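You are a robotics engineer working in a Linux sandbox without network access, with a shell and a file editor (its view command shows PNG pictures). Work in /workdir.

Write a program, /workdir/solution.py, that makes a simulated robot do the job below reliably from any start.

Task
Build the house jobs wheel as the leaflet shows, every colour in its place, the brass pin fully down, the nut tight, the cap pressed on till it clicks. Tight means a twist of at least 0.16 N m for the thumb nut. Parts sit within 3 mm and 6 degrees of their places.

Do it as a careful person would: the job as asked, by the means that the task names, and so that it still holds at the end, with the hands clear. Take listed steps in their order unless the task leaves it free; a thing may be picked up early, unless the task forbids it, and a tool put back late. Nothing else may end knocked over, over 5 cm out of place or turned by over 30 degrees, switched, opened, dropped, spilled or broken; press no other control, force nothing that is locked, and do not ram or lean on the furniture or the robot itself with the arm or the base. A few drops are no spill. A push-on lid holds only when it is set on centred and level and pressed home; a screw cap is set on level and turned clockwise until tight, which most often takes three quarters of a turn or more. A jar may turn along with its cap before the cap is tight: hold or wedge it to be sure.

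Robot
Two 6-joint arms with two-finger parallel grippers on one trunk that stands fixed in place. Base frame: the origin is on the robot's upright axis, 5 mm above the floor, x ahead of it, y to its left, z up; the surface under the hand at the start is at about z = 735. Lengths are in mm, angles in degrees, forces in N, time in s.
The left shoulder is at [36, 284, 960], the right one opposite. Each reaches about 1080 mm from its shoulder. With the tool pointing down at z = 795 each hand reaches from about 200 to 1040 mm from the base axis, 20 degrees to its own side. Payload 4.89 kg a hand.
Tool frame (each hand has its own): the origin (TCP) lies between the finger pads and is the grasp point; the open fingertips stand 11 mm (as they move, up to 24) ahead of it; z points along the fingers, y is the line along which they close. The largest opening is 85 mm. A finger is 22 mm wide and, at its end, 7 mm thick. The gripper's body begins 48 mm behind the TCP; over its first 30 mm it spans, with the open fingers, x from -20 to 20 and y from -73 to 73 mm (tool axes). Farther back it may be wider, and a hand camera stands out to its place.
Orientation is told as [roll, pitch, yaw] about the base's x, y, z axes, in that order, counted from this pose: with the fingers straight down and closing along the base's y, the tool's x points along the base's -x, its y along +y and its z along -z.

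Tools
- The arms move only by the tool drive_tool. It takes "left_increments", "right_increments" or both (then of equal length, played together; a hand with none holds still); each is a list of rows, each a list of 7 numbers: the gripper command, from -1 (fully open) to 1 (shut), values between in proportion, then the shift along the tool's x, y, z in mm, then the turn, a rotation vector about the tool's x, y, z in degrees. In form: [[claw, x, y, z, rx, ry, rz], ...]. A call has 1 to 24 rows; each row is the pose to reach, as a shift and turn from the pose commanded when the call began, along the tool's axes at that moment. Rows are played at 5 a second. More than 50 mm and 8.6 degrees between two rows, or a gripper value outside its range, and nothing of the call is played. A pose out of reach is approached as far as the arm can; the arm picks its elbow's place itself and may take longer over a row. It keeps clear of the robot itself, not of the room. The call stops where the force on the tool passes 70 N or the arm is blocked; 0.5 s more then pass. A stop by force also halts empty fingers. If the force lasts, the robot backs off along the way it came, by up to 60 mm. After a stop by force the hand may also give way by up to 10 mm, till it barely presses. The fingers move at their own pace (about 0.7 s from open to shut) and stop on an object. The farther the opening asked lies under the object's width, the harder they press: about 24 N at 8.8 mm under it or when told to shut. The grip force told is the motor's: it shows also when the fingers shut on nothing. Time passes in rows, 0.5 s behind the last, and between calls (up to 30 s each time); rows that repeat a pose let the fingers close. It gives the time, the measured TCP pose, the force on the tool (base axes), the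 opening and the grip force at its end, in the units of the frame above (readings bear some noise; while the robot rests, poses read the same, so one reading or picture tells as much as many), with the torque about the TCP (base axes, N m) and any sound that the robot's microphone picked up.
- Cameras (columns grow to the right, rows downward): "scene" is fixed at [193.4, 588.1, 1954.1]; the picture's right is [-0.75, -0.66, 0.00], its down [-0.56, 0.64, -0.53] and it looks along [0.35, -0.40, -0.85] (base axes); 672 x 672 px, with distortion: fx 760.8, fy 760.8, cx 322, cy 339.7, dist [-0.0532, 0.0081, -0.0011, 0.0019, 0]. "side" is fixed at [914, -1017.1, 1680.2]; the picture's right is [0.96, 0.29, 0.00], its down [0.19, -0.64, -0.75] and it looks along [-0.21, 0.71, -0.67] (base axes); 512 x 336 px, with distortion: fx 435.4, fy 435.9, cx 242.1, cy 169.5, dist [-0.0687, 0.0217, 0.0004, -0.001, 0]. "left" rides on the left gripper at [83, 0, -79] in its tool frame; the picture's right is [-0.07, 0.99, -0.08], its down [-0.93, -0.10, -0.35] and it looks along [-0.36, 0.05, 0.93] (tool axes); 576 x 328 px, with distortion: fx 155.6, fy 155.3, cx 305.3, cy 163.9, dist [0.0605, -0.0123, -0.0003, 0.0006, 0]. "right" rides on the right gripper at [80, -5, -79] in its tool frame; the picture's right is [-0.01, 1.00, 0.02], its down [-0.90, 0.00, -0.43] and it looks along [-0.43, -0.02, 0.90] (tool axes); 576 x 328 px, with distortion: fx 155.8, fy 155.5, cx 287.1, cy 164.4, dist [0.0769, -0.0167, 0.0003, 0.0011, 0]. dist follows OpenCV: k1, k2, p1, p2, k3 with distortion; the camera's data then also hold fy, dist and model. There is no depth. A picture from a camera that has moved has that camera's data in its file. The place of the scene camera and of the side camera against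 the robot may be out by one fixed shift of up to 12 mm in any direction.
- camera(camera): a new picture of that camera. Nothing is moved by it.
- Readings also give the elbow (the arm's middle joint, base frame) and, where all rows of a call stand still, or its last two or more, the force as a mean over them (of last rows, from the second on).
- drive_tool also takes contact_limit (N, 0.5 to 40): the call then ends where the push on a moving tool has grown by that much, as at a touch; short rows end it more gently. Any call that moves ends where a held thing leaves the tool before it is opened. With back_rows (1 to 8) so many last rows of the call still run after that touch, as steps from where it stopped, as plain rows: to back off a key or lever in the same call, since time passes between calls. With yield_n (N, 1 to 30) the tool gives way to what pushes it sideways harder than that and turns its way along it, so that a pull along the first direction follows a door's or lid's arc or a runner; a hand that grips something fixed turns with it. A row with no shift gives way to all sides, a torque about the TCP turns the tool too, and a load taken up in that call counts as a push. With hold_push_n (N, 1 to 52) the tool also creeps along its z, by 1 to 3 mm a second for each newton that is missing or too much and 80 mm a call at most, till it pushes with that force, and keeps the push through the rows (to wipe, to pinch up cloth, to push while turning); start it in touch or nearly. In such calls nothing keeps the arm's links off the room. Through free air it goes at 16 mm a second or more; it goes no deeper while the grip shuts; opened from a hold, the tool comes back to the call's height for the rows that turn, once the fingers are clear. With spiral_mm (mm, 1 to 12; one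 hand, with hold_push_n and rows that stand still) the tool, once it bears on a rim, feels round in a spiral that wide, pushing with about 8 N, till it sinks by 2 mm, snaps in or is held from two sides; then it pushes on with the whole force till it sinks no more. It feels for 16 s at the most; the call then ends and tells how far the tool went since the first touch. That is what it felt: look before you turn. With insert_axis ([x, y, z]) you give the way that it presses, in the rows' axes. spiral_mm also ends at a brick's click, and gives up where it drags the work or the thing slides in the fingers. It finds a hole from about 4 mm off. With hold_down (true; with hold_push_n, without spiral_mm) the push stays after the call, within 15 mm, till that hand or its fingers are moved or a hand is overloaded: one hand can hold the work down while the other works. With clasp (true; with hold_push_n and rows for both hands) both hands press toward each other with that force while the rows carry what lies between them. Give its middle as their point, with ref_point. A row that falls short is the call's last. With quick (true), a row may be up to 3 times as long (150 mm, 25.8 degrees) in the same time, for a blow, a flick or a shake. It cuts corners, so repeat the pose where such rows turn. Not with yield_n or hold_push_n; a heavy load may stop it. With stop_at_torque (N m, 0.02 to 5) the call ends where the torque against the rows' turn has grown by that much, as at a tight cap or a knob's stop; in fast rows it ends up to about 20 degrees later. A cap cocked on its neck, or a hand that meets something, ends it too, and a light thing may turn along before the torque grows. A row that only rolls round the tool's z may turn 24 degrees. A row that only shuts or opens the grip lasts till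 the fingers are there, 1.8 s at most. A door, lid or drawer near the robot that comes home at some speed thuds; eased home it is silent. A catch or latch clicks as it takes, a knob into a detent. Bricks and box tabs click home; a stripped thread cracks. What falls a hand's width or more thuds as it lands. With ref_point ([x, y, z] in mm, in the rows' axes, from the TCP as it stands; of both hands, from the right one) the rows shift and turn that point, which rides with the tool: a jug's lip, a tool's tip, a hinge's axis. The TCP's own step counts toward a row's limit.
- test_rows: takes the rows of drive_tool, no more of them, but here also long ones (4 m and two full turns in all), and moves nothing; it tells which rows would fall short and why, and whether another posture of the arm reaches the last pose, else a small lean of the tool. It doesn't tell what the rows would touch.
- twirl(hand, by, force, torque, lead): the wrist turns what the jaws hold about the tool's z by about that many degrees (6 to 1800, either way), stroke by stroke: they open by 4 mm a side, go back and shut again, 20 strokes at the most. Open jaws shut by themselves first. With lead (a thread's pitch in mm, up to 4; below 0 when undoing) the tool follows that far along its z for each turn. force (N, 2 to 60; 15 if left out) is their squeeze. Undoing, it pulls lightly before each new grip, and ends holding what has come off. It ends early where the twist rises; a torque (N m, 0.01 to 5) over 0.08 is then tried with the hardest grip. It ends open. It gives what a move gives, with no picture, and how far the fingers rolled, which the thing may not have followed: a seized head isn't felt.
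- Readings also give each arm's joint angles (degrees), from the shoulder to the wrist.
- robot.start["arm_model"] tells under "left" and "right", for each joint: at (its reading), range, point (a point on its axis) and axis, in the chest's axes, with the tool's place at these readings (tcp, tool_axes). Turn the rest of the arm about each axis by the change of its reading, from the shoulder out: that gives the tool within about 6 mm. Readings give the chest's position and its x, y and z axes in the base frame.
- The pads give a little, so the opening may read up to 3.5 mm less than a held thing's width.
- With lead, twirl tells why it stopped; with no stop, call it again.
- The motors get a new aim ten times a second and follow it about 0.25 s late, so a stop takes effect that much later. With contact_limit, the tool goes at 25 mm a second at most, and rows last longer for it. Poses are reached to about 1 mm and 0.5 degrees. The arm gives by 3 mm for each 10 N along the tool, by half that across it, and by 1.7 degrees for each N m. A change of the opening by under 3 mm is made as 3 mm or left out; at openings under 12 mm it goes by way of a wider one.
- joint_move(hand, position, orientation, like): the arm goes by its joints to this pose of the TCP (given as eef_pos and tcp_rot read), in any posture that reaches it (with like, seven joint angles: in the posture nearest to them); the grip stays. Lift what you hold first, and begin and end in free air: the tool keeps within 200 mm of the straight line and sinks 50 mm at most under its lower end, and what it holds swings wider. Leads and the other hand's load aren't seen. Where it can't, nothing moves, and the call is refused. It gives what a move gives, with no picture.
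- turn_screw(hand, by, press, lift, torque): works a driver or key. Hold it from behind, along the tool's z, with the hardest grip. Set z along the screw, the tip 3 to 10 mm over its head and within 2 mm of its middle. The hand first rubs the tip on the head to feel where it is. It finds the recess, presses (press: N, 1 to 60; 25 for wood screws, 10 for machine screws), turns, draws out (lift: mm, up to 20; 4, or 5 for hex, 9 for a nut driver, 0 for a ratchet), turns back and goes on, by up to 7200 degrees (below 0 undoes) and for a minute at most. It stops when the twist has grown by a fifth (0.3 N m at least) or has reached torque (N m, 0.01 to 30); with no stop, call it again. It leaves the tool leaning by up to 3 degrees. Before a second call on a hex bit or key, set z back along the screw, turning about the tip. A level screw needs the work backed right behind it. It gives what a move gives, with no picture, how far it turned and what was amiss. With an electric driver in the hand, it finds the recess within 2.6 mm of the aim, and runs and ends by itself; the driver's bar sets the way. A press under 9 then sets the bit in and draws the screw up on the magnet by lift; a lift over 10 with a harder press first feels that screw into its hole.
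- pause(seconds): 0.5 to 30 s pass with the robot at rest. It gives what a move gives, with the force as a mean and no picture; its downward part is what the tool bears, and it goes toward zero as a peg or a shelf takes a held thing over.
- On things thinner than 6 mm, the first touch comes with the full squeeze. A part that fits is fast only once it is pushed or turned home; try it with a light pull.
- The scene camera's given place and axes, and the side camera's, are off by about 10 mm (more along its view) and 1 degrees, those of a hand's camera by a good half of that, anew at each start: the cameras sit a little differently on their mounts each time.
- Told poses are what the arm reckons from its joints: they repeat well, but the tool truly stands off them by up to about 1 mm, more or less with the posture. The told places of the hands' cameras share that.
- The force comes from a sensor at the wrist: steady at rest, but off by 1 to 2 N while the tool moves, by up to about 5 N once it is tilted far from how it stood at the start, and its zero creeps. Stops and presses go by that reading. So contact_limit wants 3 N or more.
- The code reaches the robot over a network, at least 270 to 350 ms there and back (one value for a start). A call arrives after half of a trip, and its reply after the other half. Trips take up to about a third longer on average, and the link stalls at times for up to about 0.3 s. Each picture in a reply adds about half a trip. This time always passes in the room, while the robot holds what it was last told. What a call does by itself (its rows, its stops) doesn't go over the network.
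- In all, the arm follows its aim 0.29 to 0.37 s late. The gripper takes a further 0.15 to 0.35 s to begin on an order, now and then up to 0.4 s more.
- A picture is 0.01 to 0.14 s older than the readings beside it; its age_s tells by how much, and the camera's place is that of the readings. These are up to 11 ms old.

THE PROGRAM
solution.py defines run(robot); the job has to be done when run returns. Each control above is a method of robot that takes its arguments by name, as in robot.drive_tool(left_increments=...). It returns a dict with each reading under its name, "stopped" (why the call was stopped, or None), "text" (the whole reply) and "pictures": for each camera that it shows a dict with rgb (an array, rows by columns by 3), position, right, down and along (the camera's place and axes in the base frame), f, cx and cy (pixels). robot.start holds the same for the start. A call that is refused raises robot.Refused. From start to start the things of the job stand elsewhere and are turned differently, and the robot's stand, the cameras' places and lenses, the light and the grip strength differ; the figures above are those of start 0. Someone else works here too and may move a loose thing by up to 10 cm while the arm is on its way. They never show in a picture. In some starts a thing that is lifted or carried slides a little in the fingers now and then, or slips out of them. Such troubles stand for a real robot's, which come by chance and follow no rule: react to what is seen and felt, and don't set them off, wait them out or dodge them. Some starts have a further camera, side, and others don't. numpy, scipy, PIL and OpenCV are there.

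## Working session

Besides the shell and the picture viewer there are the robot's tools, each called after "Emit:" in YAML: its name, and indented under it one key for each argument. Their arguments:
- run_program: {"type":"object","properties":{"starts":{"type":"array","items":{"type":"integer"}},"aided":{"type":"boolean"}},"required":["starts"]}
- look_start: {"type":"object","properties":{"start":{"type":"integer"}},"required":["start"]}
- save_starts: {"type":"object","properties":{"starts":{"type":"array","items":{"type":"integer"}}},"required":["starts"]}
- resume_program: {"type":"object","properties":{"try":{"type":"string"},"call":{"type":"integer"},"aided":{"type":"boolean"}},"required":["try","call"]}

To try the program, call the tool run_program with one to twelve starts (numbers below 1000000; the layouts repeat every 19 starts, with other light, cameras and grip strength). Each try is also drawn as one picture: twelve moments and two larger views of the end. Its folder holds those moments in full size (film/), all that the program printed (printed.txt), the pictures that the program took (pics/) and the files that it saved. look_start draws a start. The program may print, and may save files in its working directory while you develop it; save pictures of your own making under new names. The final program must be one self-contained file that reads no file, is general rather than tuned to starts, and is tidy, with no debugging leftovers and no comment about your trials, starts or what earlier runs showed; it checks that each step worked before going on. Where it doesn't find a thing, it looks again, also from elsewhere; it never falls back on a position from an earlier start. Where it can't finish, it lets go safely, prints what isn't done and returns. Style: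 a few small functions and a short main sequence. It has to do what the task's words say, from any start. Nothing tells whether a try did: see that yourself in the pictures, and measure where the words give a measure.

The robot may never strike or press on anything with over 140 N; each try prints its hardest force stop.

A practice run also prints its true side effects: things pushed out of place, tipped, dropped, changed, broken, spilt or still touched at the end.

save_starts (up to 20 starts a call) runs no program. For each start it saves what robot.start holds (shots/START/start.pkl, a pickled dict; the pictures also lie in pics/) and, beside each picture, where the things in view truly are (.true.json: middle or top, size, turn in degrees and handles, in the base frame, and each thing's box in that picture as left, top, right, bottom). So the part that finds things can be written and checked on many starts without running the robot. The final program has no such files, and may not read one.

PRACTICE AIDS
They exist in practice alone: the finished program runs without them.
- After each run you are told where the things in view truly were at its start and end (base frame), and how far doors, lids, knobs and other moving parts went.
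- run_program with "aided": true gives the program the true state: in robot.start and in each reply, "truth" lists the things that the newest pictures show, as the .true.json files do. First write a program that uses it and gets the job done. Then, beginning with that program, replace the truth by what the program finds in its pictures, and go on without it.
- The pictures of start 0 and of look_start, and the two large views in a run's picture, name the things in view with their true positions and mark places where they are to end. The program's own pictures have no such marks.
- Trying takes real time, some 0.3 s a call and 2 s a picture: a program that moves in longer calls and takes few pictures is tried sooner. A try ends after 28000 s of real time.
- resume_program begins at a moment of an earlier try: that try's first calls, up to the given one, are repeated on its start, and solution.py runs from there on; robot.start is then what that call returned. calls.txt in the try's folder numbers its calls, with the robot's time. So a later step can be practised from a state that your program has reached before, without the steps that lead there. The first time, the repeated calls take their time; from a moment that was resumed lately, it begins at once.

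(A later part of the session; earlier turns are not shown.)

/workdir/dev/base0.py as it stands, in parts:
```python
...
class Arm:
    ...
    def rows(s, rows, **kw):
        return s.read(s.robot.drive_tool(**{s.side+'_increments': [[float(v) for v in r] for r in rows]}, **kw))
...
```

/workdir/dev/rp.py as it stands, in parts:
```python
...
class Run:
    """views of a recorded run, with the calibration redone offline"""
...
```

Emit:
run_program:
  starts: [0,2,4,5,9,21]
  aided: true

```text
start 0: the program ran to its end; ended at 605 s after 310 calls; force stops 0; side effects: none; picture: runs/011_start0/film.png
truly, at the start (base frame, mm): jobs board middle [678.0, 77.0, 770.0], turned -93.0 degrees; dishes plate middle [443.0, 299.0, 739.0], turned -14.0 degrees; bins plate middle [707.0, 303.0, 739.0], turned 90.0 degrees; hob plate middle [606.0, 319.0, 739.0], turned -57.0 degrees; alarms plate middle [846.0, 365.0, 739.0], turned 82.0 degrees; spacer middle [799.0, -405.0, 739.0], turned -133.0 degrees; rota wheel middle [731.0, -204.0, 745.0], turned -67.0 degrees; washer middle [412.0, -228.0, 737.0], turned -10.0 degrees; room peg middle [738.0, -440.0, 751.0], turned 155.0 degrees; room peg middle [808.0, -320.0, 751.0], turned 13.0 degrees; room peg middle [512.0, -233.0, 751.0], turned -98.0 degrees; room peg middle [472.0, -53.0, 751.0], turned 7.0 degrees; stop pin middle [751.0, -341.0, 753.0], turned -9.0 degrees; thumb nut middle [570.0, -451.0, 741.0], turned -104.0 degrees; end cap middle [917.0, -342.0, 742.0], turned 11.0 degrees; peg holder middle [602.0, -276.0, 743.0], turned -74.0 degrees
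truly, at the end (base frame, mm): jobs board middle [674.0, 79.0, 770.0], turned -94.0 degrees; dishes plate middle [747.0, 74.0, 752.0], turned -94.0 degrees; bins plate middle [654.0, -7.0, 752.0], turned 177.0 degrees; hob plate middle [573.0, 84.0, 752.0], turned 87.0 degrees; alarms plate middle [665.0, 167.0, 752.0], turned -4.0 degrees; spacer middle [660.0, 79.0, 752.0], turned -89.0 degrees; rota wheel middle [660.0, 80.0, 767.0], turned -4.0 degrees; washer middle [660.0, 79.0, 780.0], turned 3.0 degrees; room peg middle [738.0, -440.0, 751.0], turned 155.0 degrees; room peg middle [808.0, -320.0, 751.0], turned 13.0 degrees; room peg middle [512.0, -233.0, 751.0], turned -98.0 degrees; room peg middle [472.0, -53.0, 751.0], turned 7.0 degrees; stop pin middle [683.0, 54.0, 758.0], turned -44.0 degrees; thumb nut middle [660.0, 79.0, 789.0], turned -149.0 degrees; end cap middle [917.0, -342.0, 742.0], turned 11.0 degrees; peg holder middle [602.0, -276.0, 743.0], turned -74.0 degrees
Not done: cap, blue peg, green peg, yellow peg, red peg (the right arm was held up).
real 717 clock 604.8 troubles 1 spirals 1

start 2: the program ran to its end; ended at 680 s after 336 calls; force stops 0; side effects: none; picture: runs/011_start2/film.png
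truly, at the start (base frame, mm): jobs board middle [685.0, -27.0, 779.0], turned -77.0 degrees; dishes plate middle [734.0, 252.0, 747.0], turned -84.0 degrees; bins plate middle [622.0, 220.0, 747.0], turned -92.0 degrees; hob plate middle [838.0, 328.0, 747.0], turned -97.0 degrees; alarms plate middle [449.0, 108.0, 747.0], turned -167.0 degrees; spacer middle [899.0, -393.0, 747.0], turned -82.0 degrees; rota wheel middle [772.0, -303.0, 753.0], turned -80.0 degrees; washer middle [682.0, -474.0, 745.0], turned -169.0 degrees; room peg middle [417.0, -285.0, 759.0], turned 11.0 degrees; room peg middle [415.0, -97.0, 759.0], turned 173.0 degrees; room peg middle [811.0, -412.0, 759.0], turned 17.0 degrees; room peg middle [767.0, -465.0, 759.0], turned 161.0 degrees; stop pin middle [644.0, -368.0, 761.0], turned -29.0 degrees; thumb nut middle [450.0, -153.0, 750.0], turned 129.0 degrees; end cap middle [633.0, -278.0, 750.0], turned -48.0 degrees; peg holder middle [529.0, -354.0, 751.0], turned -89.0 degrees
truly, at the end (base frame, mm): jobs board middle [685.0, -30.0, 779.0], turned -77.0 degrees; dishes plate middle [757.0, -13.0, 761.0], turned -77.0 degrees; bins plate middle [691.0, -121.0, 761.0], turned -167.0 degrees; hob plate middle [583.0, -54.0, 761.0], turned 103.0 degrees; alarms plate middle [650.0, 54.0, 761.0], turned 13.0 degrees; spacer middle [670.0, -33.0, 761.0], turned -42.0 degrees; rota wheel middle [670.0, -33.0, 776.0], turned -76.0 degrees; washer middle [670.0, -33.0, 789.0], turned -75.0 degrees; room peg middle [417.0, -285.0, 759.0], turned 11.0 degrees; room peg middle [415.0, -97.0, 759.0], turned 173.0 degrees; room peg middle [811.0, -412.0, 759.0], turned 17.0 degrees; room peg middle [767.0, -465.0, 759.0], turned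 161.0 degrees; stop pin middle [700.0, -52.0, 767.0], turned -46.0 degrees; thumb nut middle [670.0, -33.0, 799.0], turned 103.0 degrees; end cap middle [670.0, -33.0, 814.0], turned -21.0 degrees; peg holder middle [529.0, -354.0, 751.0], turned -89.0 degrees
Not done: cap, blue peg, green peg, yellow peg, red peg (the right arm was held up).
real 872 clock 679.4 troubles 1 spirals 1

start 4: the program ran to its end; ended at 595 s after 294 calls; force stops 0; side effects: none; picture: runs/011_start4/film.png
truly, at the start (base frame, mm): jobs board middle [663.0, 57.0, 784.0], turned -104.0 degrees; alarms plate middle [752.0, 381.0, 752.0], turned 81.0 degrees; bins plate middle [906.0, 368.0, 752.0], turned 10.0 degrees; hob plate middle [504.0, 311.0, 752.0], turned -91.0 degrees; dishes plate middle [632.0, 353.0, 752.0], turned 75.0 degrees; spacer middle [748.0, -476.0, 752.0], turned 109.0 degrees; rota wheel middle [703.0, -197.0, 758.0], turned -95.0 degrees; washer middle [639.0, -303.0, 750.0], turned -176.0 degrees; room peg middle [452.0, -40.0, 764.0], turned 44.0 degrees; room peg middle [853.0, -355.0, 764.0], turned -174.0 degrees; room peg middle [432.0, -296.0, 764.0], turned 21.0 degrees; room peg middle [781.0, -318.0, 764.0], turned 106.0 degrees; stop pin middle [902.0, -330.0, 766.0], turned -127.0 degrees; thumb nut middle [989.0, -246.0, 755.0], turned -1.0 degrees; end cap middle [715.0, -318.0, 755.0], turned 125.0 degrees; peg holder middle [532.0, -222.0, 757.0], turned -102.0 degrees
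truly, at the end (base frame, mm): jobs board middle [663.0, 58.0, 784.0], turned -104.0 degrees; alarms plate middle [736.0, 40.0, 766.0], turned -104.0 degrees; bins plate middle [629.0, -24.0, 766.0], turned 166.0 degrees; hob plate middle [563.0, 82.0, 766.0], turned 76.0 degrees; dishes plate middle [670.0, 147.0, 766.0], turned -13.0 degrees; spacer middle [650.0, 61.0, 766.0], turned 155.0 degrees; rota wheel middle [649.0, 61.0, 781.0], turned -102.0 degrees; washer middle [650.0, 61.0, 794.0], turned -144.0 degrees; room peg middle [452.0, -40.0, 764.0], turned 44.0 degrees; room peg middle [853.0, -355.0, 764.0], turned -174.0 degrees; room peg middle [432.0, -296.0, 764.0], turned 21.0 degrees; room peg middle [781.0, -318.0, 764.0], turned 106.0 degrees; stop pin middle [668.0, 32.0, 772.0], turned -170.0 degrees; thumb nut middle [649.0, 61.0, 803.0], turned -101.0 degrees; end cap middle [715.0, -318.0, 755.0], turned 125.0 degrees; peg holder middle [532.0, -222.0, 757.0], turned -102.0 degrees
Not done: cap, blue peg, green peg, yellow peg, red peg (the right arm was held up).
real 656 clock 594.6 troubles 0 spirals 3

start 5: the program ran to its end; ended at 282 s after 150 calls; force stops 0; side effects: none; picture: runs/011_start5/film.png
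truly, at the start (base frame, mm): jobs board middle [655.0, 72.0, 772.0], turned -95.0 degrees; alarms plate middle [881.0, 325.0, 737.0], turned 6.0 degrees; bins plate middle [425.0, 413.0, 737.0], turned 53.0 degrees; hob plate middle [608.0, 355.0, 737.0], turned -86.0 degrees; dishes plate middle [693.0, 332.0, 737.0], turned -101.0 degrees; spacer middle [437.0, -363.0, 737.0], turned -22.0 degrees; rota wheel middle [739.0, -193.0, 744.0], turned -81.0 degrees; washer middle [690.0, -411.0, 735.0], turned 50.0 degrees; room peg middle [412.0, -184.0, 750.0], turned -46.0 degrees; room peg middle [726.0, -361.0, 750.0], turned -30.0 degrees; room peg middle [501.0, -296.0, 750.0], turned -102.0 degrees; room peg middle [608.0, -181.0, 750.0], turned 170.0 degrees; stop pin middle [530.0, -225.0, 752.0], turned -91.0 degrees; thumb nut middle [658.0, -309.0, 740.0], turned 75.0 degrees; end cap middle [935.0, -218.0, 740.0], turned 28.0 degrees; peg holder middle [562.0, -235.0, 742.0], turned -91.0 degrees
truly, at the end (base frame, mm): jobs board middle [655.0, 72.0, 772.0], turned -95.0 degrees; alarms plate middle [695.0, 53.0, 752.0], turned 71.0 degrees; bins plate middle [425.0, 413.0, 737.0], turned 53.0 degrees; hob plate middle [608.0, 355.0, 737.0], turned -86.0 degrees; dishes plate middle [693.0, 332.0, 737.0], turned -101.0 degrees; spacer middle [437.0, -363.0, 737.0], turned -22.0 degrees; rota wheel middle [739.0, -193.0, 744.0], turned -81.0 degrees; washer middle [690.0, -411.0, 735.0], turned 50.0 degrees; room peg middle [412.0, -184.0, 750.0], turned -46.0 degrees; room peg middle [726.0, -361.0, 750.0], turned -30.0 degrees; room peg middle [501.0, -296.0, 750.0], turned -102.0 degrees; room peg middle [608.0, -181.0, 750.0], turned 170.0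 degrees; stop pin middle [530.0, -225.0, 752.0], turned -91.0 degrees; thumb nut middle [658.0, -309.0, 740.0], turned 75.0 degrees; end cap middle [935.0, -218.0, 740.0], turned 28.0 degrees; peg holder middle [562.0, -235.0, 742.0], turned -91.0 degrees
Not done: teal plate, black plate, orange plate, purple plate, spacer, wheel, pin, washer, nut, cap, blue peg, green peg, yellow peg, red peg (the purple plate was not found).
real 201 clock 281.7 troubles 2 spirals 0

start 9: the program ran to its end; ended at 607 s after 305 calls; force stops 0; side effects: none; picture: runs/011_start9/film.png
truly, at the start (base frame, mm): jobs board middle [646.0, -90.0, 770.0], turned -103.0 degrees; dishes plate middle [391.0, 108.0, 736.0], turned 7.0 degrees; bins plate middle [864.0, 203.0, 736.0], turned -73.0 degrees; hob plate middle [775.0, 156.0, 736.0], turned -106.0 degrees; alarms plate middle [633.0, 189.0, 736.0], turned -101.0 degrees; spacer middle [509.0, -563.0, 736.0], turned 4.0 degrees; rota wheel middle [696.0, -349.0, 743.0], turned -81.0 degrees; washer middle [846.0, -458.0, 734.0], turned 127.0 degrees; room peg middle [823.0, -544.0, 749.0], turned 25.0 degrees; room peg middle [543.0, -548.0, 749.0], turned -107.0 degrees; room peg middle [661.0, -540.0, 749.0], turned 56.0 degrees; room peg middle [451.0, -276.0, 749.0], turned -67.0 degrees; stop pin middle [866.0, -400.0, 751.0], turned 23.0 degrees; thumb nut middle [719.0, -547.0, 739.0], turned -126.0 degrees; end cap middle [691.0, -518.0, 739.0], turned -24.0 degrees; peg holder middle [569.0, -410.0, 741.0], turned -76.0 degrees
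truly, at the end (base frame, mm): jobs board middle [646.0, -90.0, 770.0], turned -103.0 degrees; dishes plate middle [722.0, -107.0, 751.0], turned -103.0 degrees; bins plate middle [611.0, -178.0, 751.0], turned 167.0 degrees; hob plate middle [539.0, -66.0, 751.0], turned 77.0 degrees; alarms plate middle [652.0, 5.0, 751.0], turned -12.0 degrees; spacer middle [631.0, -86.0, 751.0], turned 40.0 degrees; rota wheel middle [630.0, -86.0, 767.0], turned -14.0 degrees; washer middle [631.0, -86.0, 780.0], turned 160.0 degrees; room peg middle [823.0, -544.0, 749.0], turned 25.0 degrees; room peg middle [543.0, -548.0, 749.0], turned -107.0 degrees; room peg middle [661.0, -540.0, 749.0], turned 56.0 degrees; room peg middle [451.0, -276.0, 749.0], turned -67.0 degrees; stop pin middle [650.0, -118.0, 757.0], turned -8.0 degrees; thumb nut middle [631.0, -86.0, 791.0], turned 168.0 degrees; end cap middle [631.0, -86.0, 807.0], turned -4.0 degrees; peg holder middle [569.0, -410.0, 741.0], turned -76.0 degrees
Not done: cap, blue peg, green peg, yellow peg, red peg (the right arm was held up).
real 695 clock 606.8 troubles 0 spirals 2

start 21: the program ran to its end; ended at 622 s after 324 calls; force stops 0; side effects: none; picture: runs/011_start21/film.png
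truly, at the start (base frame, mm): jobs board middle [685.0, -27.0, 779.0], turned -77.0 degrees; dishes plate middle [734.0, 252.0, 747.0], turned -84.0 degrees; bins plate middle [622.0, 220.0, 747.0], turned -92.0 degrees; hob plate middle [838.0, 328.0, 747.0], turned -97.0 degrees; alarms plate middle [449.0, 108.0, 747.0], turned -167.0 degrees; spacer middle [899.0, -393.0, 747.0], turned -82.0 degrees; rota wheel middle [772.0, -303.0, 753.0], turned -80.0 degrees; washer middle [682.0, -474.0, 745.0], turned -169.0 degrees; room peg middle [417.0, -285.0, 759.0], turned 11.0 degrees; room peg middle [415.0, -97.0, 759.0], turned 173.0 degrees; room peg middle [811.0, -412.0, 759.0], turned 17.0 degrees; room peg middle [767.0, -465.0, 759.0], turned 161.0 degrees; stop pin middle [644.0, -368.0, 761.0], turned -29.0 degrees; thumb nut middle [450.0, -153.0, 750.0], turned 129.0 degrees; end cap middle [633.0, -278.0, 750.0], turned -48.0 degrees; peg holder middle [529.0, -354.0, 751.0], turned -89.0 degrees
truly, at the end (base frame, mm): jobs board middle [687.0, -29.0, 779.0], turned -77.0 degrees; dishes plate middle [760.0, -12.0, 761.0], turned -77.0 degrees; bins plate middle [693.0, -120.0, 761.0], turned -168.0 degrees; hob plate middle [587.0, -52.0, 761.0], turned 103.0 degrees; alarms plate middle [653.0, 54.0, 761.0], turned 13.0 degrees; spacer middle [672.0, -33.0, 761.0], turned -40.0 degrees; rota wheel middle [673.0, -32.0, 776.0], turned -76.0 degrees; washer middle [673.0, -32.0, 789.0], turned -128.0 degrees; room peg middle [417.0, -285.0, 759.0], turned 11.0 degrees; room peg middle [415.0, -97.0, 759.0], turned 173.0 degrees; room peg middle [811.0, -412.0, 759.0], turned 17.0 degrees; room peg middle [767.0, -465.0, 759.0], turned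 161.0 degrees; stop pin middle [703.0, -51.0, 767.0], turned -46.0 degrees; thumb nut middle [673.0, -32.0, 799.0], turned 101.0 degrees; end cap middle [673.0, -32.0, 815.0], turned -19.0 degrees; peg holder middle [529.0, -354.0, 751.0], turned -89.0 degrees
Not done: cap, blue peg, green peg, yellow peg, red peg (the right arm was held up).
real 808 clock 622.2 troubles 0 spirals 1
```

```bash
cd /workdir/runs; sed -n '/===== spacer/,$p' 011_start0/log.txt | sed 's/ (right hand)//; s/\[\[.*//' | cut -c1-230
```

```text
 148   277 ===== spacer
 151   287 seek spacer 0.91 [ 798. -404.] 0.77 [ 799.1  -405.21] [1.] 
 151   287 plan 0.31 (0.21 345 0) (345.00 0 45.00)
 153   290 close [1. 1.] [0.13 0.16 0.58 0.   0.   0.  ]
 153   290   truth-part [-0.45  0.11  0.37] [799.0, -405.0, 739.0] yaw -133.00 tilt 0 
 155   296     > r {'contact_limit': 4} [800.2, -405.7, 759.5] F [-0.1, 0.3, 0.4] Tz 0.03 w 40.90 
 157   297 in hand [1.] [ 0.96 -0.41  0.  ] [ 0.99 -0.14 -0.  ] 27.20
 159   302 board [1.] [-4.41  0.95 -0.54]
 160   302 in hand [0.52] [ 0.59 -0.53  0.  ] [ 0.67 -0.34 -0.  ] 27.20
 162   305 in hand [0.48] [ 0.63 -0.47  0.  ] [ 0.7  -0.27 -0.  ] 27.20
 162   305   truth-held [0.1  0.11 0.97] [660.0, 79.0, 819.0] yaw -91.00 tilt 0 
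 164   309     > r {'contact_limit': 4} [661.0, 79.2, 825.7] F [0.4, -0.4, -0.3] Tz 0.03 w 27.20 
 164   309 insert [ 0.45 -0.03 52.74]
 165   313     > r {'contact_limit': 4} [660.8, 79.1, 772.7] F [0.8, 0.6, 0.5] Tz 0.00 w 26.80 
 165   313 insert [ 0.25 -0.13 -0.26]
 168   317 sits [0.59] [ 0.39 -0.81  0.  ]
 168   317   truth-part [0.32 0.21 0.04] [660.0, 79.0, 752.0] yaw -89.00 tilt 0 
 168   317 ===== wheel
 170   321 seek wheel 0.84 [ 730. -205.] 0.76 [ 730.88 -204.06] [1.] 
 170   321 plan 1.36 (0.01 345 0) (352.82 0 90.00)
 172   324 close [1. 1.] [ 0.2  -0.01  0.19  0.    0.   -0.04]
 172   324   truth-part [-0.1  -0.    0.19] [731.0, -204.0, 745.0] yaw -67.00 tilt 0 
 174   329     > r {'contact_limit': 4} [731.8, -203.9, 767.7] F [-0.2, -0.4, -0.4] Tz 0.02 w 36.70 
 176   330 in hand [0.99] [ 0.25 -0.45 -0.02] [ 0.42 -0.25  0.  ] 23.60
 178   335 board [1.] [-0.07  0.39 -0.01]
 179   335 in hand [0.94] [ 0.28 -0.4  -0.19] [ 0.42 -0.2   0.  ] 23.60
 181   337 in hand [0.94] [-0.06  0.02 -0.14] [-0.06 -0.01  0.  ] 23.60
 181   337   truth-held [-0.4  -0.41  0.88] [659.0, 79.0, 825.0] yaw -3.00 tilt 0 
 183   341     > r {'contact_limit': 4} [659.7, 79.6, 833.8] F [0.1, 0.5, -1.4] Tz 0.02 w 23.60 
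 183   341 insert [ 0.14  0.19 44.18]
 184   345     > r {'contact_limit': 4} [659.9, 79.6, 789.4] F [-0.6, -0.4, 0.3] Tz 0.02 w 23.60 
 184   345 insert [ 0.34  0.19 -0.22]
 187   348 sits [1.] [ 0.19 -0.12 -0.24]
 187   348   truth-part [ 0.36 -0.17  0.27] [660.0, 79.0, 767.0] yaw -4.00 tilt 0 
 187   348 ===== pin
 189   355 seek pin 0.77 [ 751.  -341.5] 0.71 [ 750.88 -341.45] [0.88] 
 189   355 plan 2.18 (0.13 0 0) (0.00 0 -30.00)
 191   358 close [0.81 0.94] [-0.17  0.39  0.6   0.    0.    0.  ]
 191   358   truth-part [-0.07  0.11  0.56] [751.0, -341.0, 753.0] yaw -9.00 tilt 0 
 193   362     > r {'contact_limit': 4} [751.6, -341.4, 784.6] F [-0.4, -0.1, -0.1] Tz 0.01 w 24.80 
 195   364 in hand [0.91] [ 0.66 -0.31 -0.  ] [ 0.63 -0.29  0.  ] 12.80
 197   368 board [1.] [-0.22 -0.92  0.05]
 197   368 wheel [0.97] [ 0.1   0.   -0.21]
 198   368 in hand [0.82] [ 0.78 -0.34  0.  ] [ 0.75 -0.32  0.  ] 12.80
 200   372 in hand [0.91] [ 0.65 -0.34 -0.  ] [ 0.62 -0.32  0.  ] 12.80
 200   372   truth-held [-0.61  0.68  0.33] [682.0, 53.0, 790.0] yaw -44.00 tilt 1 
 202   375     > r {'contact_limit': 4} [683.3, 52.2, 809.0] F [-0.1, 0.5, 0.1] Tz 0.03 w 12.80 
 202   375 insert [ 0.79 -0.11 18.58]
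 203   378     > r {'contact_limit': 4} [683.4, 52.0, 789.8] F [-0.8, -0.4, 0.5] Tz 0.03 w 12.80 
 203   378 insert [ 0.89 -0.31 -0.62]
 206   381 sits [1.] [ 0.15 -0.12  0.  ]
 206   381   truth-part [-0.15  0.36 -0.15] [682.0, 53.0, 758.0] yaw -44.00 tilt 0 
 206   381 ===== washer
 208   386 seek washer 0.84 [ 412. -230.] 0.77 [ 411.86 -228.39] [1.] 
 208   386 plan 0.29 (0.16 15 0) (15.00 0 15.00)
 210   389 close [1. 1.] [-0.13  0.04  1.02  0.    0.    0.  ]
 210   389   truth-part [-0.13  0.3   0.29] [412.0, -228.0, 737.0] yaw -10.00 tilt 0 
 212   394     > r {'contact_limit': 4} [411.9, -228.5, 758.9] F [-0.3, 0.0, 0.4] Tz 0.03 w 36.40 
 214   396 in hand [1.] [ 1.07 -0.05 -0.  ] [ 0.98 -0.31 -0.  ] 22.90
 216   400 board [1.] [ 0.26  0.77 -0.05]
 217   400 in hand [1.] [ 1.11 -0.13  0.  ] [ 0.99 -0.39 -0.  ] 22.90
 219   403 in hand [1.] [ 1.02 -0.17  0.  ] [ 0.9 -0.4 -0. ] 22.90
 219   403   truth-held [0.23 0.52 0.28] [660.0, 79.0, 816.0] yaw 3.00 tilt 0 
 221   406     > r {'contact_limit': 4} [659.5, 78.8, 825.2] F [0.1, -0.1, -1.1] Tz 0.02 w 22.90 
 221   406 insert [ 0.08 -0.1  23.21]
 222   409     > r {'contact_limit': 4} [659.7, 78.9, 801.9] F [0.4, 0.3, -0.1] Tz 0.02 w 22.90 stopped in row 7: CONTACT
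 222   409 insert [ 0.28 -0.   -0.09]
 225   413 sits [0.92] [ 0.97 -0.1   0.  ]
 225   413   truth-part [ 0.33 -0.02  0.4 ] [660.0, 79.0, 780.0] yaw 3.00 tilt 0 
 225   413 ===== nut
 227   418 seek nut 0.64 [ 570. -452.] 0.61 [ 570.03 -451.44] [1.] 
 227   418 plan 0.23 (0.10 345 0) (345.00 0 45.00)
 229   421 close [1. 1.] [0.06 0.09 0.27 0.   0.   0.  ]
 229   421   truth-part [-0.21  0.4   0.  ] [570.0, -451.0, 741.0] yaw -104.00 tilt 0 
 231   426     > r {'contact_limit': 4} [569.9, -452.0, 762.3] F [0.3, 0.8, 0.1] Tz 0.01 w 37.30 
 233   428 in hand [0.62] [ 1.32 -0.74  0.  ] [ 1.4  -0.35  0.  ] 26.50
 235   433 board [1.] [-0.08 -0.16  0.03]
 236   433 in hand [0.67] [ 1.27 -0.4  -0.  ] [ 1.27 -0.06  0.  ] 26.50
 238   435 in hand [0.62] [ 1.09 -0.81  0.  ] [ 1.2  -0.47  0.  ] 26.50
 238   435   truth-held [ 0.14 -0.26  0.72] [660.0, 78.0, 821.0] yaw -63.00 tilt 0 
 240   439     > r {'contact_limit': 4} [659.7, 78.5, 828.9] F [-0.1, 0.3, -0.4] Tz 0.02 w 26.50 
 240   439 insert [ 0.17 -0.24 10.74]
 241   441     > r {'contact_limit': 4} [659.4, 78.5, 818.6] F [0.3, 0.5, -0.6] Tz 0.00 w 26.50 stopped in row 4: CONTACT
 241   441 insert [-0.13 -0.24  0.44]
 244   445 sits [0.84] [ 0.02 -0.47  0.  ]
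 244   445   truth-part [-0.58  0.12  1.25] [659.0, 79.0, 798.0] yaw -62.00 tilt 0 
 248   455     > r {'contact_limit': 4} [659.9, 78.9, 817.4] F [0.0, 0.0, -0.7] Tz 0.01 w 37.60 
 250   461     > r {'stop_at_torque': 0.25} [658.8, 78.4, 816.9] F [-1.8, -2.2, 0.1] Tz 0.05 w 24.50 
 251   464     > r {'stop_at_torque': 0.25} [659.8, 78.9, 816.6] F [0.1, 0.5, -0.3] Tz 0.04 w 24.50 
 255   471   truth-held [ -1.3   -0.07 -26.38] [659.0, 79.0, 797.0] yaw -19.00 tilt 0 
 257   477     > r {'stop_at_torque': 0.25} [658.9, 78.1, 815.9] F [-2.0, -2.1, -0.1] Tz 0.04 w 24.50 
 258   480     > r {'stop_at_torque': 0.25} [660.0, 79.2, 815.3] F [0.1, 0.2, -0.6] Tz 0.04 w 24.50 
 262   487   truth-held [ -1.26  -0.14 -26.  ] [659.0, 79.0, 796.0] yaw 27.00 tilt 0 
 264   493     > r {'stop_at_torque': 0.25} [659.0, 78.7, 814.5] F [-2.5, -2.4, -0.5] Tz 0.03 w 24.80 
 265   497     > r {'stop_at_torque': 0.25} [659.8, 79.3, 813.9] F [-0.2, 0.2, -0.8] Tz 0.05 w 24.80 
 269   503   truth-held [ -1.17  -0.05 -25.91] [659.0, 79.0, 795.0] yaw 71.00 tilt 0 
 271   509     > r {'stop_at_torque': 0.25} [658.9, 78.5, 813.2] F [-3.1, -1.8, 0.1] Tz 0.04 w 24.80 
 272   513     > r {'stop_at_torque': 0.25} [660.0, 79.3, 813.0] F [-0.5, 0.1, -0.3] Tz 0.03 w 24.80 
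 276   519   truth-held [ -1.14  -0.14 -26.16] [659.0, 79.0, 794.0] yaw 115.00 tilt 0 
 278   525     > r {'stop_at_torque': 0.25} [658.9, 78.5, 812.8] F [-2.3, -2.4, -0.2] Tz 0.02 w 24.50 
 279   529     > r {'stop_at_torque': 0.25} [660.1, 79.5, 812.6] F [-0.8, -0.2, -0.6] Tz 0.05 w 24.50 
 283   535   truth-held [ -1.36  -0.39 -25.85] [659.0, 79.0, 793.0] yaw 162.00 tilt 0 
 285   541     > r {'stop_at_torque': 0.25} [658.6, 78.8, 811.7] F [-2.6, -1.8, 0.9] Tz 0.04 w 24.80 
 286   545     > r {'stop_at_torque': 0.25} [660.4, 80.3, 811.2] F [2.9, 3.3, -0.2] Tz 0.04 w 24.80 
 290   551   truth-held [ -0.11  -0.1  -26.01] [660.0, 79.0, 792.0] yaw -155.00 tilt 0 
 292   557     > r {'stop_at_torque': 0.25} [659.3, 79.1, 811.1] F [-0.4, 0.3, -0.1] Tz 0.03 w 24.50 
 293   561     > r {'stop_at_torque': 0.25} [660.0, 79.4, 810.4] F [0.1, 0.2, 0.0] Tz 0.03 w 24.50 
 297   568   truth-held [ -0.69   0.02 -25.7 ] [660.0, 79.0, 791.0] yaw -108.00 tilt 0 
 299   573     > r {'stop_at_torque': 0.25} [659.6, 79.2, 809.4] F [-0.4, 1.1, 0.0] Tz 0.04 w 24.80 
 300   578     > r {'stop_at_torque': 0.25} [660.0, 79.5, 808.9] F [0.0, 0.3, -0.1] Tz 0.01 w 24.80 
 304   585   truth-held [ -0.19  -0.34 -25.69] [660.0, 79.0, 790.0] yaw -65.00 tilt 0 
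 306   590     > r {'stop_at_torque': 0.25} [659.6, 79.1, 808.2] F [0.0, 1.0, 0.0] Tz -0.27 w 24.50 stopped in row 10: the torque grew by the amount asked; the commanded pose is now the measured one
 306   590 tight -8.90
 307   592 ===== cap
```

```bash
cd /workdir/runs; for s in 2 4 9; do echo == $s; tail -12 011_start$s/log.txt | sed 's/ (right hand)//; s/\[\[.*//' | cut -c1-290; done; grep TROUBLE 011_start*/log.txt
```

```text
== 2
 321   635 in hand [1.] [-0.05  0.37 -0.  ] [-0.04  0.36 -0.  ] 14.30
 323   639 board [1.] [-0.15  0.22  0.  ]
 324   639 in hand [0.5] [ 0.07  0.45 -0.  ] [ 0.07  0.44 -0.  ] 14.30
 326   642 in hand [0.38] [-0.07  0.42  0.  ] [-0.07  0.41 -0.  ] 14.30
 326   642   truth-held [ 0.43 -0.05 -0.03] [671.0, -32.0, 830.0] yaw -20.00 tilt 0 
 328   646     > r {'contact_limit': 4} [671.3, -31.8, 835.1] F [-0.5, -0.7, 0.5] Tz 0.00 w 14.30 
 328   646 insert [0.01 0.19 3.85]
 329   647     > r {'contact_limit': 4} [671.3, -31.9, 833.4] F [-0.6, -0.1, 0.9] Tz 0.00 w 14.30 stopped in row 2: CONTACT
 330   649     > r {'hold_push_n': 15} [671.8, -31.9, 833.2] F [-3.7, -2.0, 14.8] Tz 0.00 w 14.30 
 331   666     > r {'hold_push_n': 50, 'spiral_mm': 3} [670.3, -33.3, 830.1] F [-3.9, 0.3, 4.0] Tz -0.02 w 14.30 the right tool went since the first touch: [-1.4, -1.3, -3.3] | heard: snap | stopped in row 2: it sank and bears again, or is held from two sides; the commanded pose is now the
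 331   666 insert [-0.99 -1.31 -1.15]
 332   669     > r {'hold_push_n': 50} [670.2, -33.3, 829.9] F [-15.5, -5.6, 49.7] Tz 0.00 w 14.30 
== 4
 269   532     > r {'stop_at_torque': 0.25} [649.8, 61.8, 828.8] F [0.2, -0.8, 0.7] Tz 0.03 w 24.80 
 273   539   truth-held [ -0.95  -1.01 -29.41] [649.0, 61.0, 806.0] yaw 116.00 tilt 0 
 275   545     > r {'stop_at_torque': 0.25} [648.9, 61.2, 828.0] F [-2.6, -2.4, 1.1] Tz 0.02 w 24.80 
 276   549     > r {'stop_at_torque': 0.25} [649.7, 62.2, 827.4] F [0.4, -0.1, 0.6] Tz 0.02 w 24.80 
 280   556   truth-held [ -0.53  -0.36 -29.31] [649.0, 61.0, 805.0] yaw 161.00 tilt 0 
 282   562     > r {'stop_at_torque': 0.25} [649.5, 61.9, 826.5] F [0.8, -0.6, 0.7] Tz 0.03 w 24.80 
 283   565     > r {'stop_at_torque': 0.25} [649.4, 61.7, 826.0] F [0.4, -0.3, 0.3] Tz 0.04 w 24.80 
 287   572   truth-held [ -0.41  -0.67 -29.38] [649.0, 61.0, 804.0] yaw -153.00 tilt 0 
 289   578     > r {'stop_at_torque': 0.25} [649.5, 61.7, 826.0] F [0.3, 0.1, 1.0] Tz 0.03 w 24.80 
 290   582     > r {'stop_at_torque': 0.25} [649.4, 61.7, 825.5] F [0.2, -0.3, 0.4] Tz -0.29 w 24.80 stopped in row 14: the torque grew by the amount asked; the commanded pose is now the measured one
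 290   582 tight -6.03
 291   584 ===== cap
== 9
 290   571 in hand [1.] [ 0.94  0.28 -0.  ] [ 1.    0.02 -0.  ] 15.10
 292   575 board [1.] [-0.33  0.04 -0.07]
 293   575 in hand [0.7] [ 1.07  0.23 -0.  ] [ 1.12 -0.06 -0.  ] 15.10
 295   578 in hand [0.44] [1.08 0.18 0.  ] [ 1.11 -0.12 -0.  ] 15.10
 295   578   truth-held [-0.22 -0.18 -0.98] [630.0, -86.0, 823.0] yaw -6.00 tilt 0 
 297   582     > r {'contact_limit': 4} [631.3, -85.9, 829.2] F [0.0, -0.1, 0.3] Tz -0.01 w 15.10 
 297   582 insert [0.24 0.17 4.05]
 298   584     > r {'contact_limit': 4} [631.3, -86.2, 827.1] F [-0.1, -0.2, 0.4] Tz -0.01 w 15.10 stopped in row 2: CONTACT
 299   586     > r {'hold_push_n': 15} [631.5, -86.1, 826.9] F [-3.0, -1.9, 13.6] Tz -0.02 w 15.10 
 300   594     > r {'hold_push_n': 50, 'spiral_mm': 3} [631.4, -86.3, 822.8] F [-1.5, 0.8, 4.2] Tz -0.02 w 15.10 the right tool went since the first touch: [-0.2, -0.2, -4.1] | heard: snap | stopped in row 2: it sank and bears again, or is held from two sides; the commanded pose is now the
 300   594 insert [ 0.34 -0.23 -2.35]
 301   597     > r {'hold_push_n': 50} [631.4, -86.2, 822.7] F [-13.8, -4.8, 51.6] Tz -0.01 w 15.10 
011_start0/log.txt: 124   227 TROUBLE the part has moved
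011_start2/log.txt: 208   394 TROUBLE the right arm was held up
011_start5/log.txt:  71   137 TROUBLE the left arm was held up
011_start5/log.txt:  83   164 TROUBLE the left arm was held up
```

```bash
cd /workdir/dev; cat > tc.py <<'E'
from rp import *
r=Run(sys.argv[1]); a,b=int(sys.argv[2]),int(sys.argv[3])
for n in range(a,min(b,len(r.calls))+1):
    name,k,x=r.calls[n-1]
    if name=='camera': print(n,'cam'); continue
    s='left' if 'left_increments' in k else 'right'; rows=np.array(k[s+'_increments'])
    print(n,'%.1f'%x['clock'],s[0],len(rows),rows[-1].round(1),{a:b for a,b in k.items() if 'incr' not in a and 'axis' not in a},x[s+'_eef_pos'],x[s+'_tcp_rot'],'F',x[s+'_ft_force'],'w',x[s+'_gripper_width'],*( [x[s+'_joint angles']] if len(sys.argv)>4 else []),(x['stopped'] or '')[:40])
E
python tc.py 011_start0 305 310 j; python tc.py 011_start9 297 305;  python tc.py 011_start4 289 295 j
```

```text
305 587.7 r 2 [ 1.  0. -0. -0.  0.  0. -0.] {} [660.1, 79.4, 809.1] [0.0, 0.1, -168.6] F [0.5, -0.5, -0.1] w 25.6 [29.9, 49.5, 0.0, 68.7, 118.3, 90.0, -161.5] 
306 590.5 r 14 [  1.    0.   -0.    0.5   0.   -0.  161. ] {'stop_at_torque': 0.25} [659.6, 79.1, 808.2] [0.0, 0.2, 98.3] F [0.0, 1.0, 0.0] w 24.5 [29.9, 49.6, 0.0, 68.7, 118.2, 90.2, -68.4] stopped in row 10 (right hand): the torq
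307 592.2 r 2 [ 0.1  0.   0.  -0.  -0.   0.  -0. ] {} [659.6, 79.1, 808.2] [0.0, 0.2, 99.0] F [0.4, 0.7, -0.2] w 37.6 [29.9, 49.6, 0.0, 68.7, 118.2, 90.2, -69.1] 
308 598.7 r 21 [   0.4  456.6 -214.3  -74.5   -0.2   -0.1   98.3] {} [943.5, -337.5, 883.9] [0.3, 0.1, 1.0] F [0.7, -0.1, -0.2] w 26.8 [-3.4, 65.2, 0.0, 26.5, 91.6, 89.7, -4.5] 
309 600.4 r 2 [ 0.1 -0.   0.  -0.   0.  -0.   0. ] {} [943.5, -337.4, 884.7] [0.3, 0.1, 1.0] F [0.5, -0.1, -0.1] w 38.9 [-3.4, 65.1, 0.0, 26.6, 91.6, 89.7, -4.4] 
310 604.8 r 17 [   0.1  515.9 -114.7 -150.1    0.3   -0.1    1. ] {} [429.1, -459.5, 1033.4] [-0.3, -0.5, 0.0] F [0.7, 0.1, -1.4] w 38.9 [-27.2, -19.0, 0.0, 121.9, 103.5, 90.0, -27.2] 
297 582.1 r 5 [ 1.  0.  0.  9.  0. -0. -0.] {'contact_limit': 4} [631.3, -85.9, 829.2] [0.0, -0.1, 32.7] F [0.0, -0.1, 0.3] w 15.1 
298 583.5 r 2 [ 1.   0.   0.   5.2 -0.   0.  -0. ] {'contact_limit': 4} [631.3, -86.2, 827.1] [0.0, -0.1, 32.7] F [-0.1, -0.2, 0.4] w 15.1 stopped in row 2 (right hand): the force
299 585.5 r 5 [ 1.  0.  0. -0. -0.  0.  0.] {'hold_push_n': 15} [631.5, -86.1, 826.9] [-0.2, -0.3, 32.7] F [-3.0, -1.9, 13.6] w 15.1 
300 594.1 r 2 [ 1.  0. -0.  0.  0.  0.  0.] {'hold_push_n': 50, 'spiral_mm': 3} [631.4, -86.3, 822.8] [0.0, -0.7, 32.7] F [-1.5, 0.8, 4.2] w 15.1 stopped in row 2 (right hand): it sank a
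301 596.6 r 8 [ 1. -0. -0. -0. -0.  0. -0.] {'hold_push_n': 50} [631.4, -86.2, 822.7] [-0.1, -0.8, 32.7] F [-13.8, -4.8, 51.6] w 15.1 
302 599.3 r 2 [ 0.4 -0.   0.  -0.  -0.   0.   0. ] {} [631.4, -86.2, 822.7] [0.0, -0.6, 32.7] F [0.5, 0.2, 0.5] w 27.3 
303 601.2 r 5 [  0.4  -1.   -0.1 -75.   -0.    0.    0. ] {} [632.1, -86.2, 875.2] [0.0, -0.6, 32.7] F [-0.1, 0.2, -0.2] w 27.3 
304 603.0 r 2 [ 0.1 -0.   0.  -0.  -0.  -0.  -0. ] {} [632.0, -86.2, 875.2] [0.0, -0.6, 32.7] F [0.4, -0.1, -0.1] w 39.2 
305 606.8 r 14 [   0.1  371.4 -207.1 -161.1    0.2    0.6   32.7] {} [428.8, -462.4, 1030.7] [0.1, -0.1, 0.1] F [0.1, 0.0, -0.1] w 39.2 
289 577.9 r 14 [  1.   -0.   -0.    0.5   0.   -0.  161. ] {'stop_at_torque': 0.25} [649.5, 61.7, 826.0] [0.2, -0.2, 30.0] F [0.3, 0.1, 1.0] w 24.8 [29.0, 45.8, 0.0, 72.9, 118.9, 89.8, -1.0] 
290 581.7 r 14 [  1.   -0.    0.    0.5  -0.   -0.  161. ] {'stop_at_torque': 0.25} [649.4, 61.7, 825.5] [0.1, 0.2, -122.3] F [0.2, -0.3, 0.4] w 24.8 [29.1, 45.9, 0.0, 72.9, 119.0, 90.0, 151.5] stopped in row 14 (right hand): the torq
291 583.5 r 2 [ 0.1 -0.  -0.  -0.   0.   0.  -0. ] {} [649.3, 61.7, 825.5] [0.1, 0.2, -121.4] F [0.2, -0.3, 0.5] w 38.4 [29.1, 45.9, 0.0, 72.9, 119.0, 90.0, 150.6] 
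292 589.9 r 21 [   0.4 -275.3  273.8  -73.3    0.3   -0.  -122.3] {} [740.1, -316.1, 898.7] [0.1, 0.0, 1.3] F [0.2, 0.5, 0.6] w 26.5 [-2.6, 32.1, 0.0, 85.1, 117.3, 89.9, -3.9] 
293 591.6 r 2 [ 0.1 -0.   0.  -0.   0.  -0.   0. ] {} [740.1, -315.8, 898.7] [0.1, 0.0, 1.2] F [-0.1, 0.3, 0.6] w 38.4 [-2.6, 32.1, 0.0, 85.1, 117.3, 89.9, -3.8] 
294 594.6 r 10 [   0.1  313.3 -138.6 -149.9    0.1   -0.     1.3] {} [429.6, -459.7, 1048.3] [-0.1, -0.3, -0.1] F [0.9, 0.0, 0.3] w 38.4 [-27.3, -19.2, 0.0, 119.7, 100.8, 89.9, -27.2] 
```

```bash
cd /workdir/runs; grep -h "truth-held" 011_start*/log.txt | grep -v -- " -2[0-9]\.[0-9]* *\]" | sed 's/\[\[.*//' | awk '{print}' | cut -c1-100 | grep -v "tilt 0" ; echo; grep -B3 -A2 spiral_mm 011_start{0,4,9}/log.txt | sed 's/ (right hand)//; s/ (left hand)//; s/\[\[.*//; s/log.txt//; s/011_start//' | cut -c1-250 | head -40; grep -B6 -A8 TROUBLE 011_start2/log.txt | sed 's/\[\[.*//' | cut -c1-200
```

```text
 200   372   truth-held [-0.61  0.68  0.33] [682.0, 53.0, 790.0] yaw -44.00 tilt 1 
  96   184   truth-held [-0.56 -0.97  0.4 ] [649.0, 58.0, 776.0] yaw 13.00 tilt 1 
 241   468   truth-held [ 0.36 -1.17 -0.36] [650.0, 60.0, 835.0] yaw 10.00 tilt 1 
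 193   366   truth-held [-0.22 -0.35 -0.72] [646.0, -120.0, 791.0] yaw -13.00 tilt 1 

0/- 140   258   truth-held [-1.21  1.19  0.7 ] [658.0, -10.0, 767.0] yaw 177.00 tilt 0 
0/- 142   262     > l {'contact_limit': 4} [657.6, -18.7, 778.4] F [-0.1, 0.1, 1.7] Tz 0.00 w 43.20 stopped in row 4: CONTACT
0/- 143   264     > l {'hold_push_n': 7} [658.7, -18.1, 777.5] F [0.4, 1.2, 3.6] Tz 0.04 w 43.20 
0/: 144   272     > l {'hold_push_n': 10, 'spiral_mm': 3} [653.0, -15.7, 770.2] F [1.2, 0.6, 1.3] Tz -0.04 w 43.20 the left tool went since the first touch: [-5.3, 2.1, -0.7] | stopped in row 2: it sank and bears again, or is held from two sides; the
0/- 144   272 insert [-5.02  3.05 -0.99]
0/- 145   273     > l {'contact_limit': 4} [653.0, -15.8, 770.2] F [0.6, -0.1, 0.0] Tz -0.01 w 43.20 
--
4/-  97   189   truth-held [-0.99 -0.69  0.77] [670.0, 149.0, 781.0] yaw -14.00 tilt 0 
4/-  99   192     > l {'contact_limit': 4} [671.9, 156.5, 791.5] F [-0.9, -0.2, 0.2] Tz -0.01 w 44.00 stopped in row 5: CONTACT
4/- 100   194     > l {'hold_push_n': 7} [672.2, 156.3, 791.3] F [-1.6, 0.0, 6.6] Tz -0.10 w 44.00 
4/: 101   197     > l {'hold_push_n': 10, 'spiral_mm': 3} [671.9, 155.2, 783.2] F [0.7, -0.3, 2.0] Tz -0.01 w 44.00 the left tool went since the first touch: [0.0, -1.0, -8.1] | stopped in row 2: it sank and bears again, or is held from two sides; th
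4/- 101   197 insert [-0.59 -1.68 -1.03]
4/- 102   198     > l {'contact_limit': 4} [671.9, 155.1, 783.2] F [-0.1, 0.0, 0.6] Tz -0.01 w 44.00 
--
4/- 140   275   truth-held [ 3.4  -0.13  0.01] [630.0, -27.0, 780.0] yaw 166.00 tilt 0 
4/- 142   279     > l {'contact_limit': 4} [626.7, -35.4, 792.0] F [-0.7, 0.2, 0.5] Tz 0.01 w 44.00 stopped in row 4: CONTACT
4/- 143   281     > l {'hold_push_n': 7} [626.9, -35.5, 792.0] F [-2.2, 0.7, 6.5] Tz 0.03 w 44.00 
4/: 144   286     > l {'hold_push_n': 10, 'spiral_mm': 3} [625.4, -34.1, 784.1] F [0.6, -0.3, 0.1] Tz -0.02 w 44.00 the left tool went since the first touch: [-1.7, 1.5, -8.1] | stopped in row 2: it sank and bears again, or is held from two sides; th
4/- 144   286 insert [-1.15  1.16 -0.53]
4/- 145   287     > l {'contact_limit': 4} [625.4, -34.1, 784.0] F [-0.6, 0.3, 4.3] Tz -0.01 w 44.00 
--
4/- 184   360 insert [ 0.63  0.1  45.02]
4/- 185   362     > r {'contact_limit': 4} [648.9, 62.0, 829.7] F [0.3, 0.0, 1.5] Tz 0.02 w 23.20 stopped in row 8: CONTACT
4/- 186   364     > r {'hold_push_n': 7} [648.9, 62.0, 829.7] F [-0.9, -0.4, 4.8] Tz 0.00 w 23.20 
4/: 187   369     > r {'hold_push_n': 10, 'spiral_mm': 3} [648.9, 60.5, 803.2] F [0.1, 0.4, 1.7] Tz 0.02 w 23.20 the right tool went since the first touch: [0.0, -1.3, -26.6] | stopped in row 2: it sank and bears again, or is held from two sides; the
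4/- 187   369 insert [ 0.53 -1.4  -0.28]
4/- 190   373 sits [0.97] [ 0.18 -0.71  0.14]
--
9/- 195   370 insert [ 0.68  0.26 20.38]
9/- 196   372     > r {'contact_limit': 4} [646.8, -119.3, 797.6] F [0.2, 0.5, -0.1] Tz -0.02 w 13.50 stopped in row 6: CONTACT
9/- 197   374     > r {'hold_push_n': 7} [647.0, -119.5, 797.6] F [0.0, 0.9, 6.1] Tz 0.00 w 13.50 
9/: 198   379     > r {'hold_push_n': 10, 'spiral_mm': 3} [650.4, -118.2, 787.4] F [0.4, -0.1, 1.6] Tz -0.02 w 13.50 the right tool went since the first touch: [3.5, 1.4, -10.0] | stopped in row 2: it sank and bears again, or is held from two sides; 
9/- 198   379 insert [ 4.68  1.46 -2.32]
9/- 201   383 sits [1.] [-1.16 -0.1   0.  ]
--
9/- 297   582 insert [0.24 0.17 4.05]
9/- 298   584     > r {'contact_limit': 4} [631.3, -86.2, 827.1] F [-0.1, -0.2, 0.4] Tz -0.01 w 15.10 stopped in row 2: CONTACT
9/- 299   586     > r {'hold_push_n': 15} [631.5, -86.1, 826.9] F [-3.0, -1.9, 13.6] Tz -0.02 w 15.10 
9/: 300   594     > r {'hold_push_n': 50, 'spiral_mm': 3} [631.4, -86.3, 822.8] F [-1.5, 0.8, 4.2] Tz -0.02 w 15.10 the right tool went since the first touch: [-0.2, -0.2, -4.1] | heard: snap | stopped in row 2: it sank and bears again, or is held fr
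9/- 300   594 insert [ 0.34 -0.23 -2.35]
 201   382 plan 0.25 (0.06 345 0) (345.00 0 30.00)
 203   384 close [1. 1.] [ 0.31 -0.04 -1.74  0.    0.    0.  ]
 203   384   truth-part [ 0.35 -0.31  0.18] [682.0, -474.0, 745.0] yaw -169.00 tilt 0 
 205   390     > r {'contact_limit': 4} [682.1, -473.6, 767.9] F [-0.4, -0.1, 0.3] Tz 0.01 w 37.70 
 207   391 in hand [1.] [ 0.36  0.33 -0.  ] [0.26 0.4  0.  ] 23.90
 208   394     > r {} [665.3, -323.7, 893.4] F [-0.6, -0.1, -0.3] Tz 0.00 w 0.00 heard: thud | stopped in row 8 (right hand): the held thing left the tool; the commanded pose is now the measured one
 208   394 TROUBLE the right arm was held up
 209   396 ===== washer
 211   400 seek washer 0.93 [ 682. -472.] 0.77 [ 671.4  -376.12] [1.] 
 213   402 plan 0.44 (0.24 345 0) (345.00 0 30.00)
 215   405 close [1. 1.] [ 0.46 -0.09 -2.41  0.    0.    0.  ]
 215   405   truth-part [-0.42 -0.41  0.18] [671.0, -376.0, 745.0] yaw -117.00 tilt 0 
 217   410     > r {'contact_limit': 4} [671.8, -375.8, 767.0] F [-0.3, 0.0, 0.5] Tz 0.02 w 38.00 
 219   412 in hand [1.] [-0.08  0.56  0.  ] [-0.21  0.5   0.  ] 24.70
 221   416 board [1.] [-0.   -0.25 -0.02]
```

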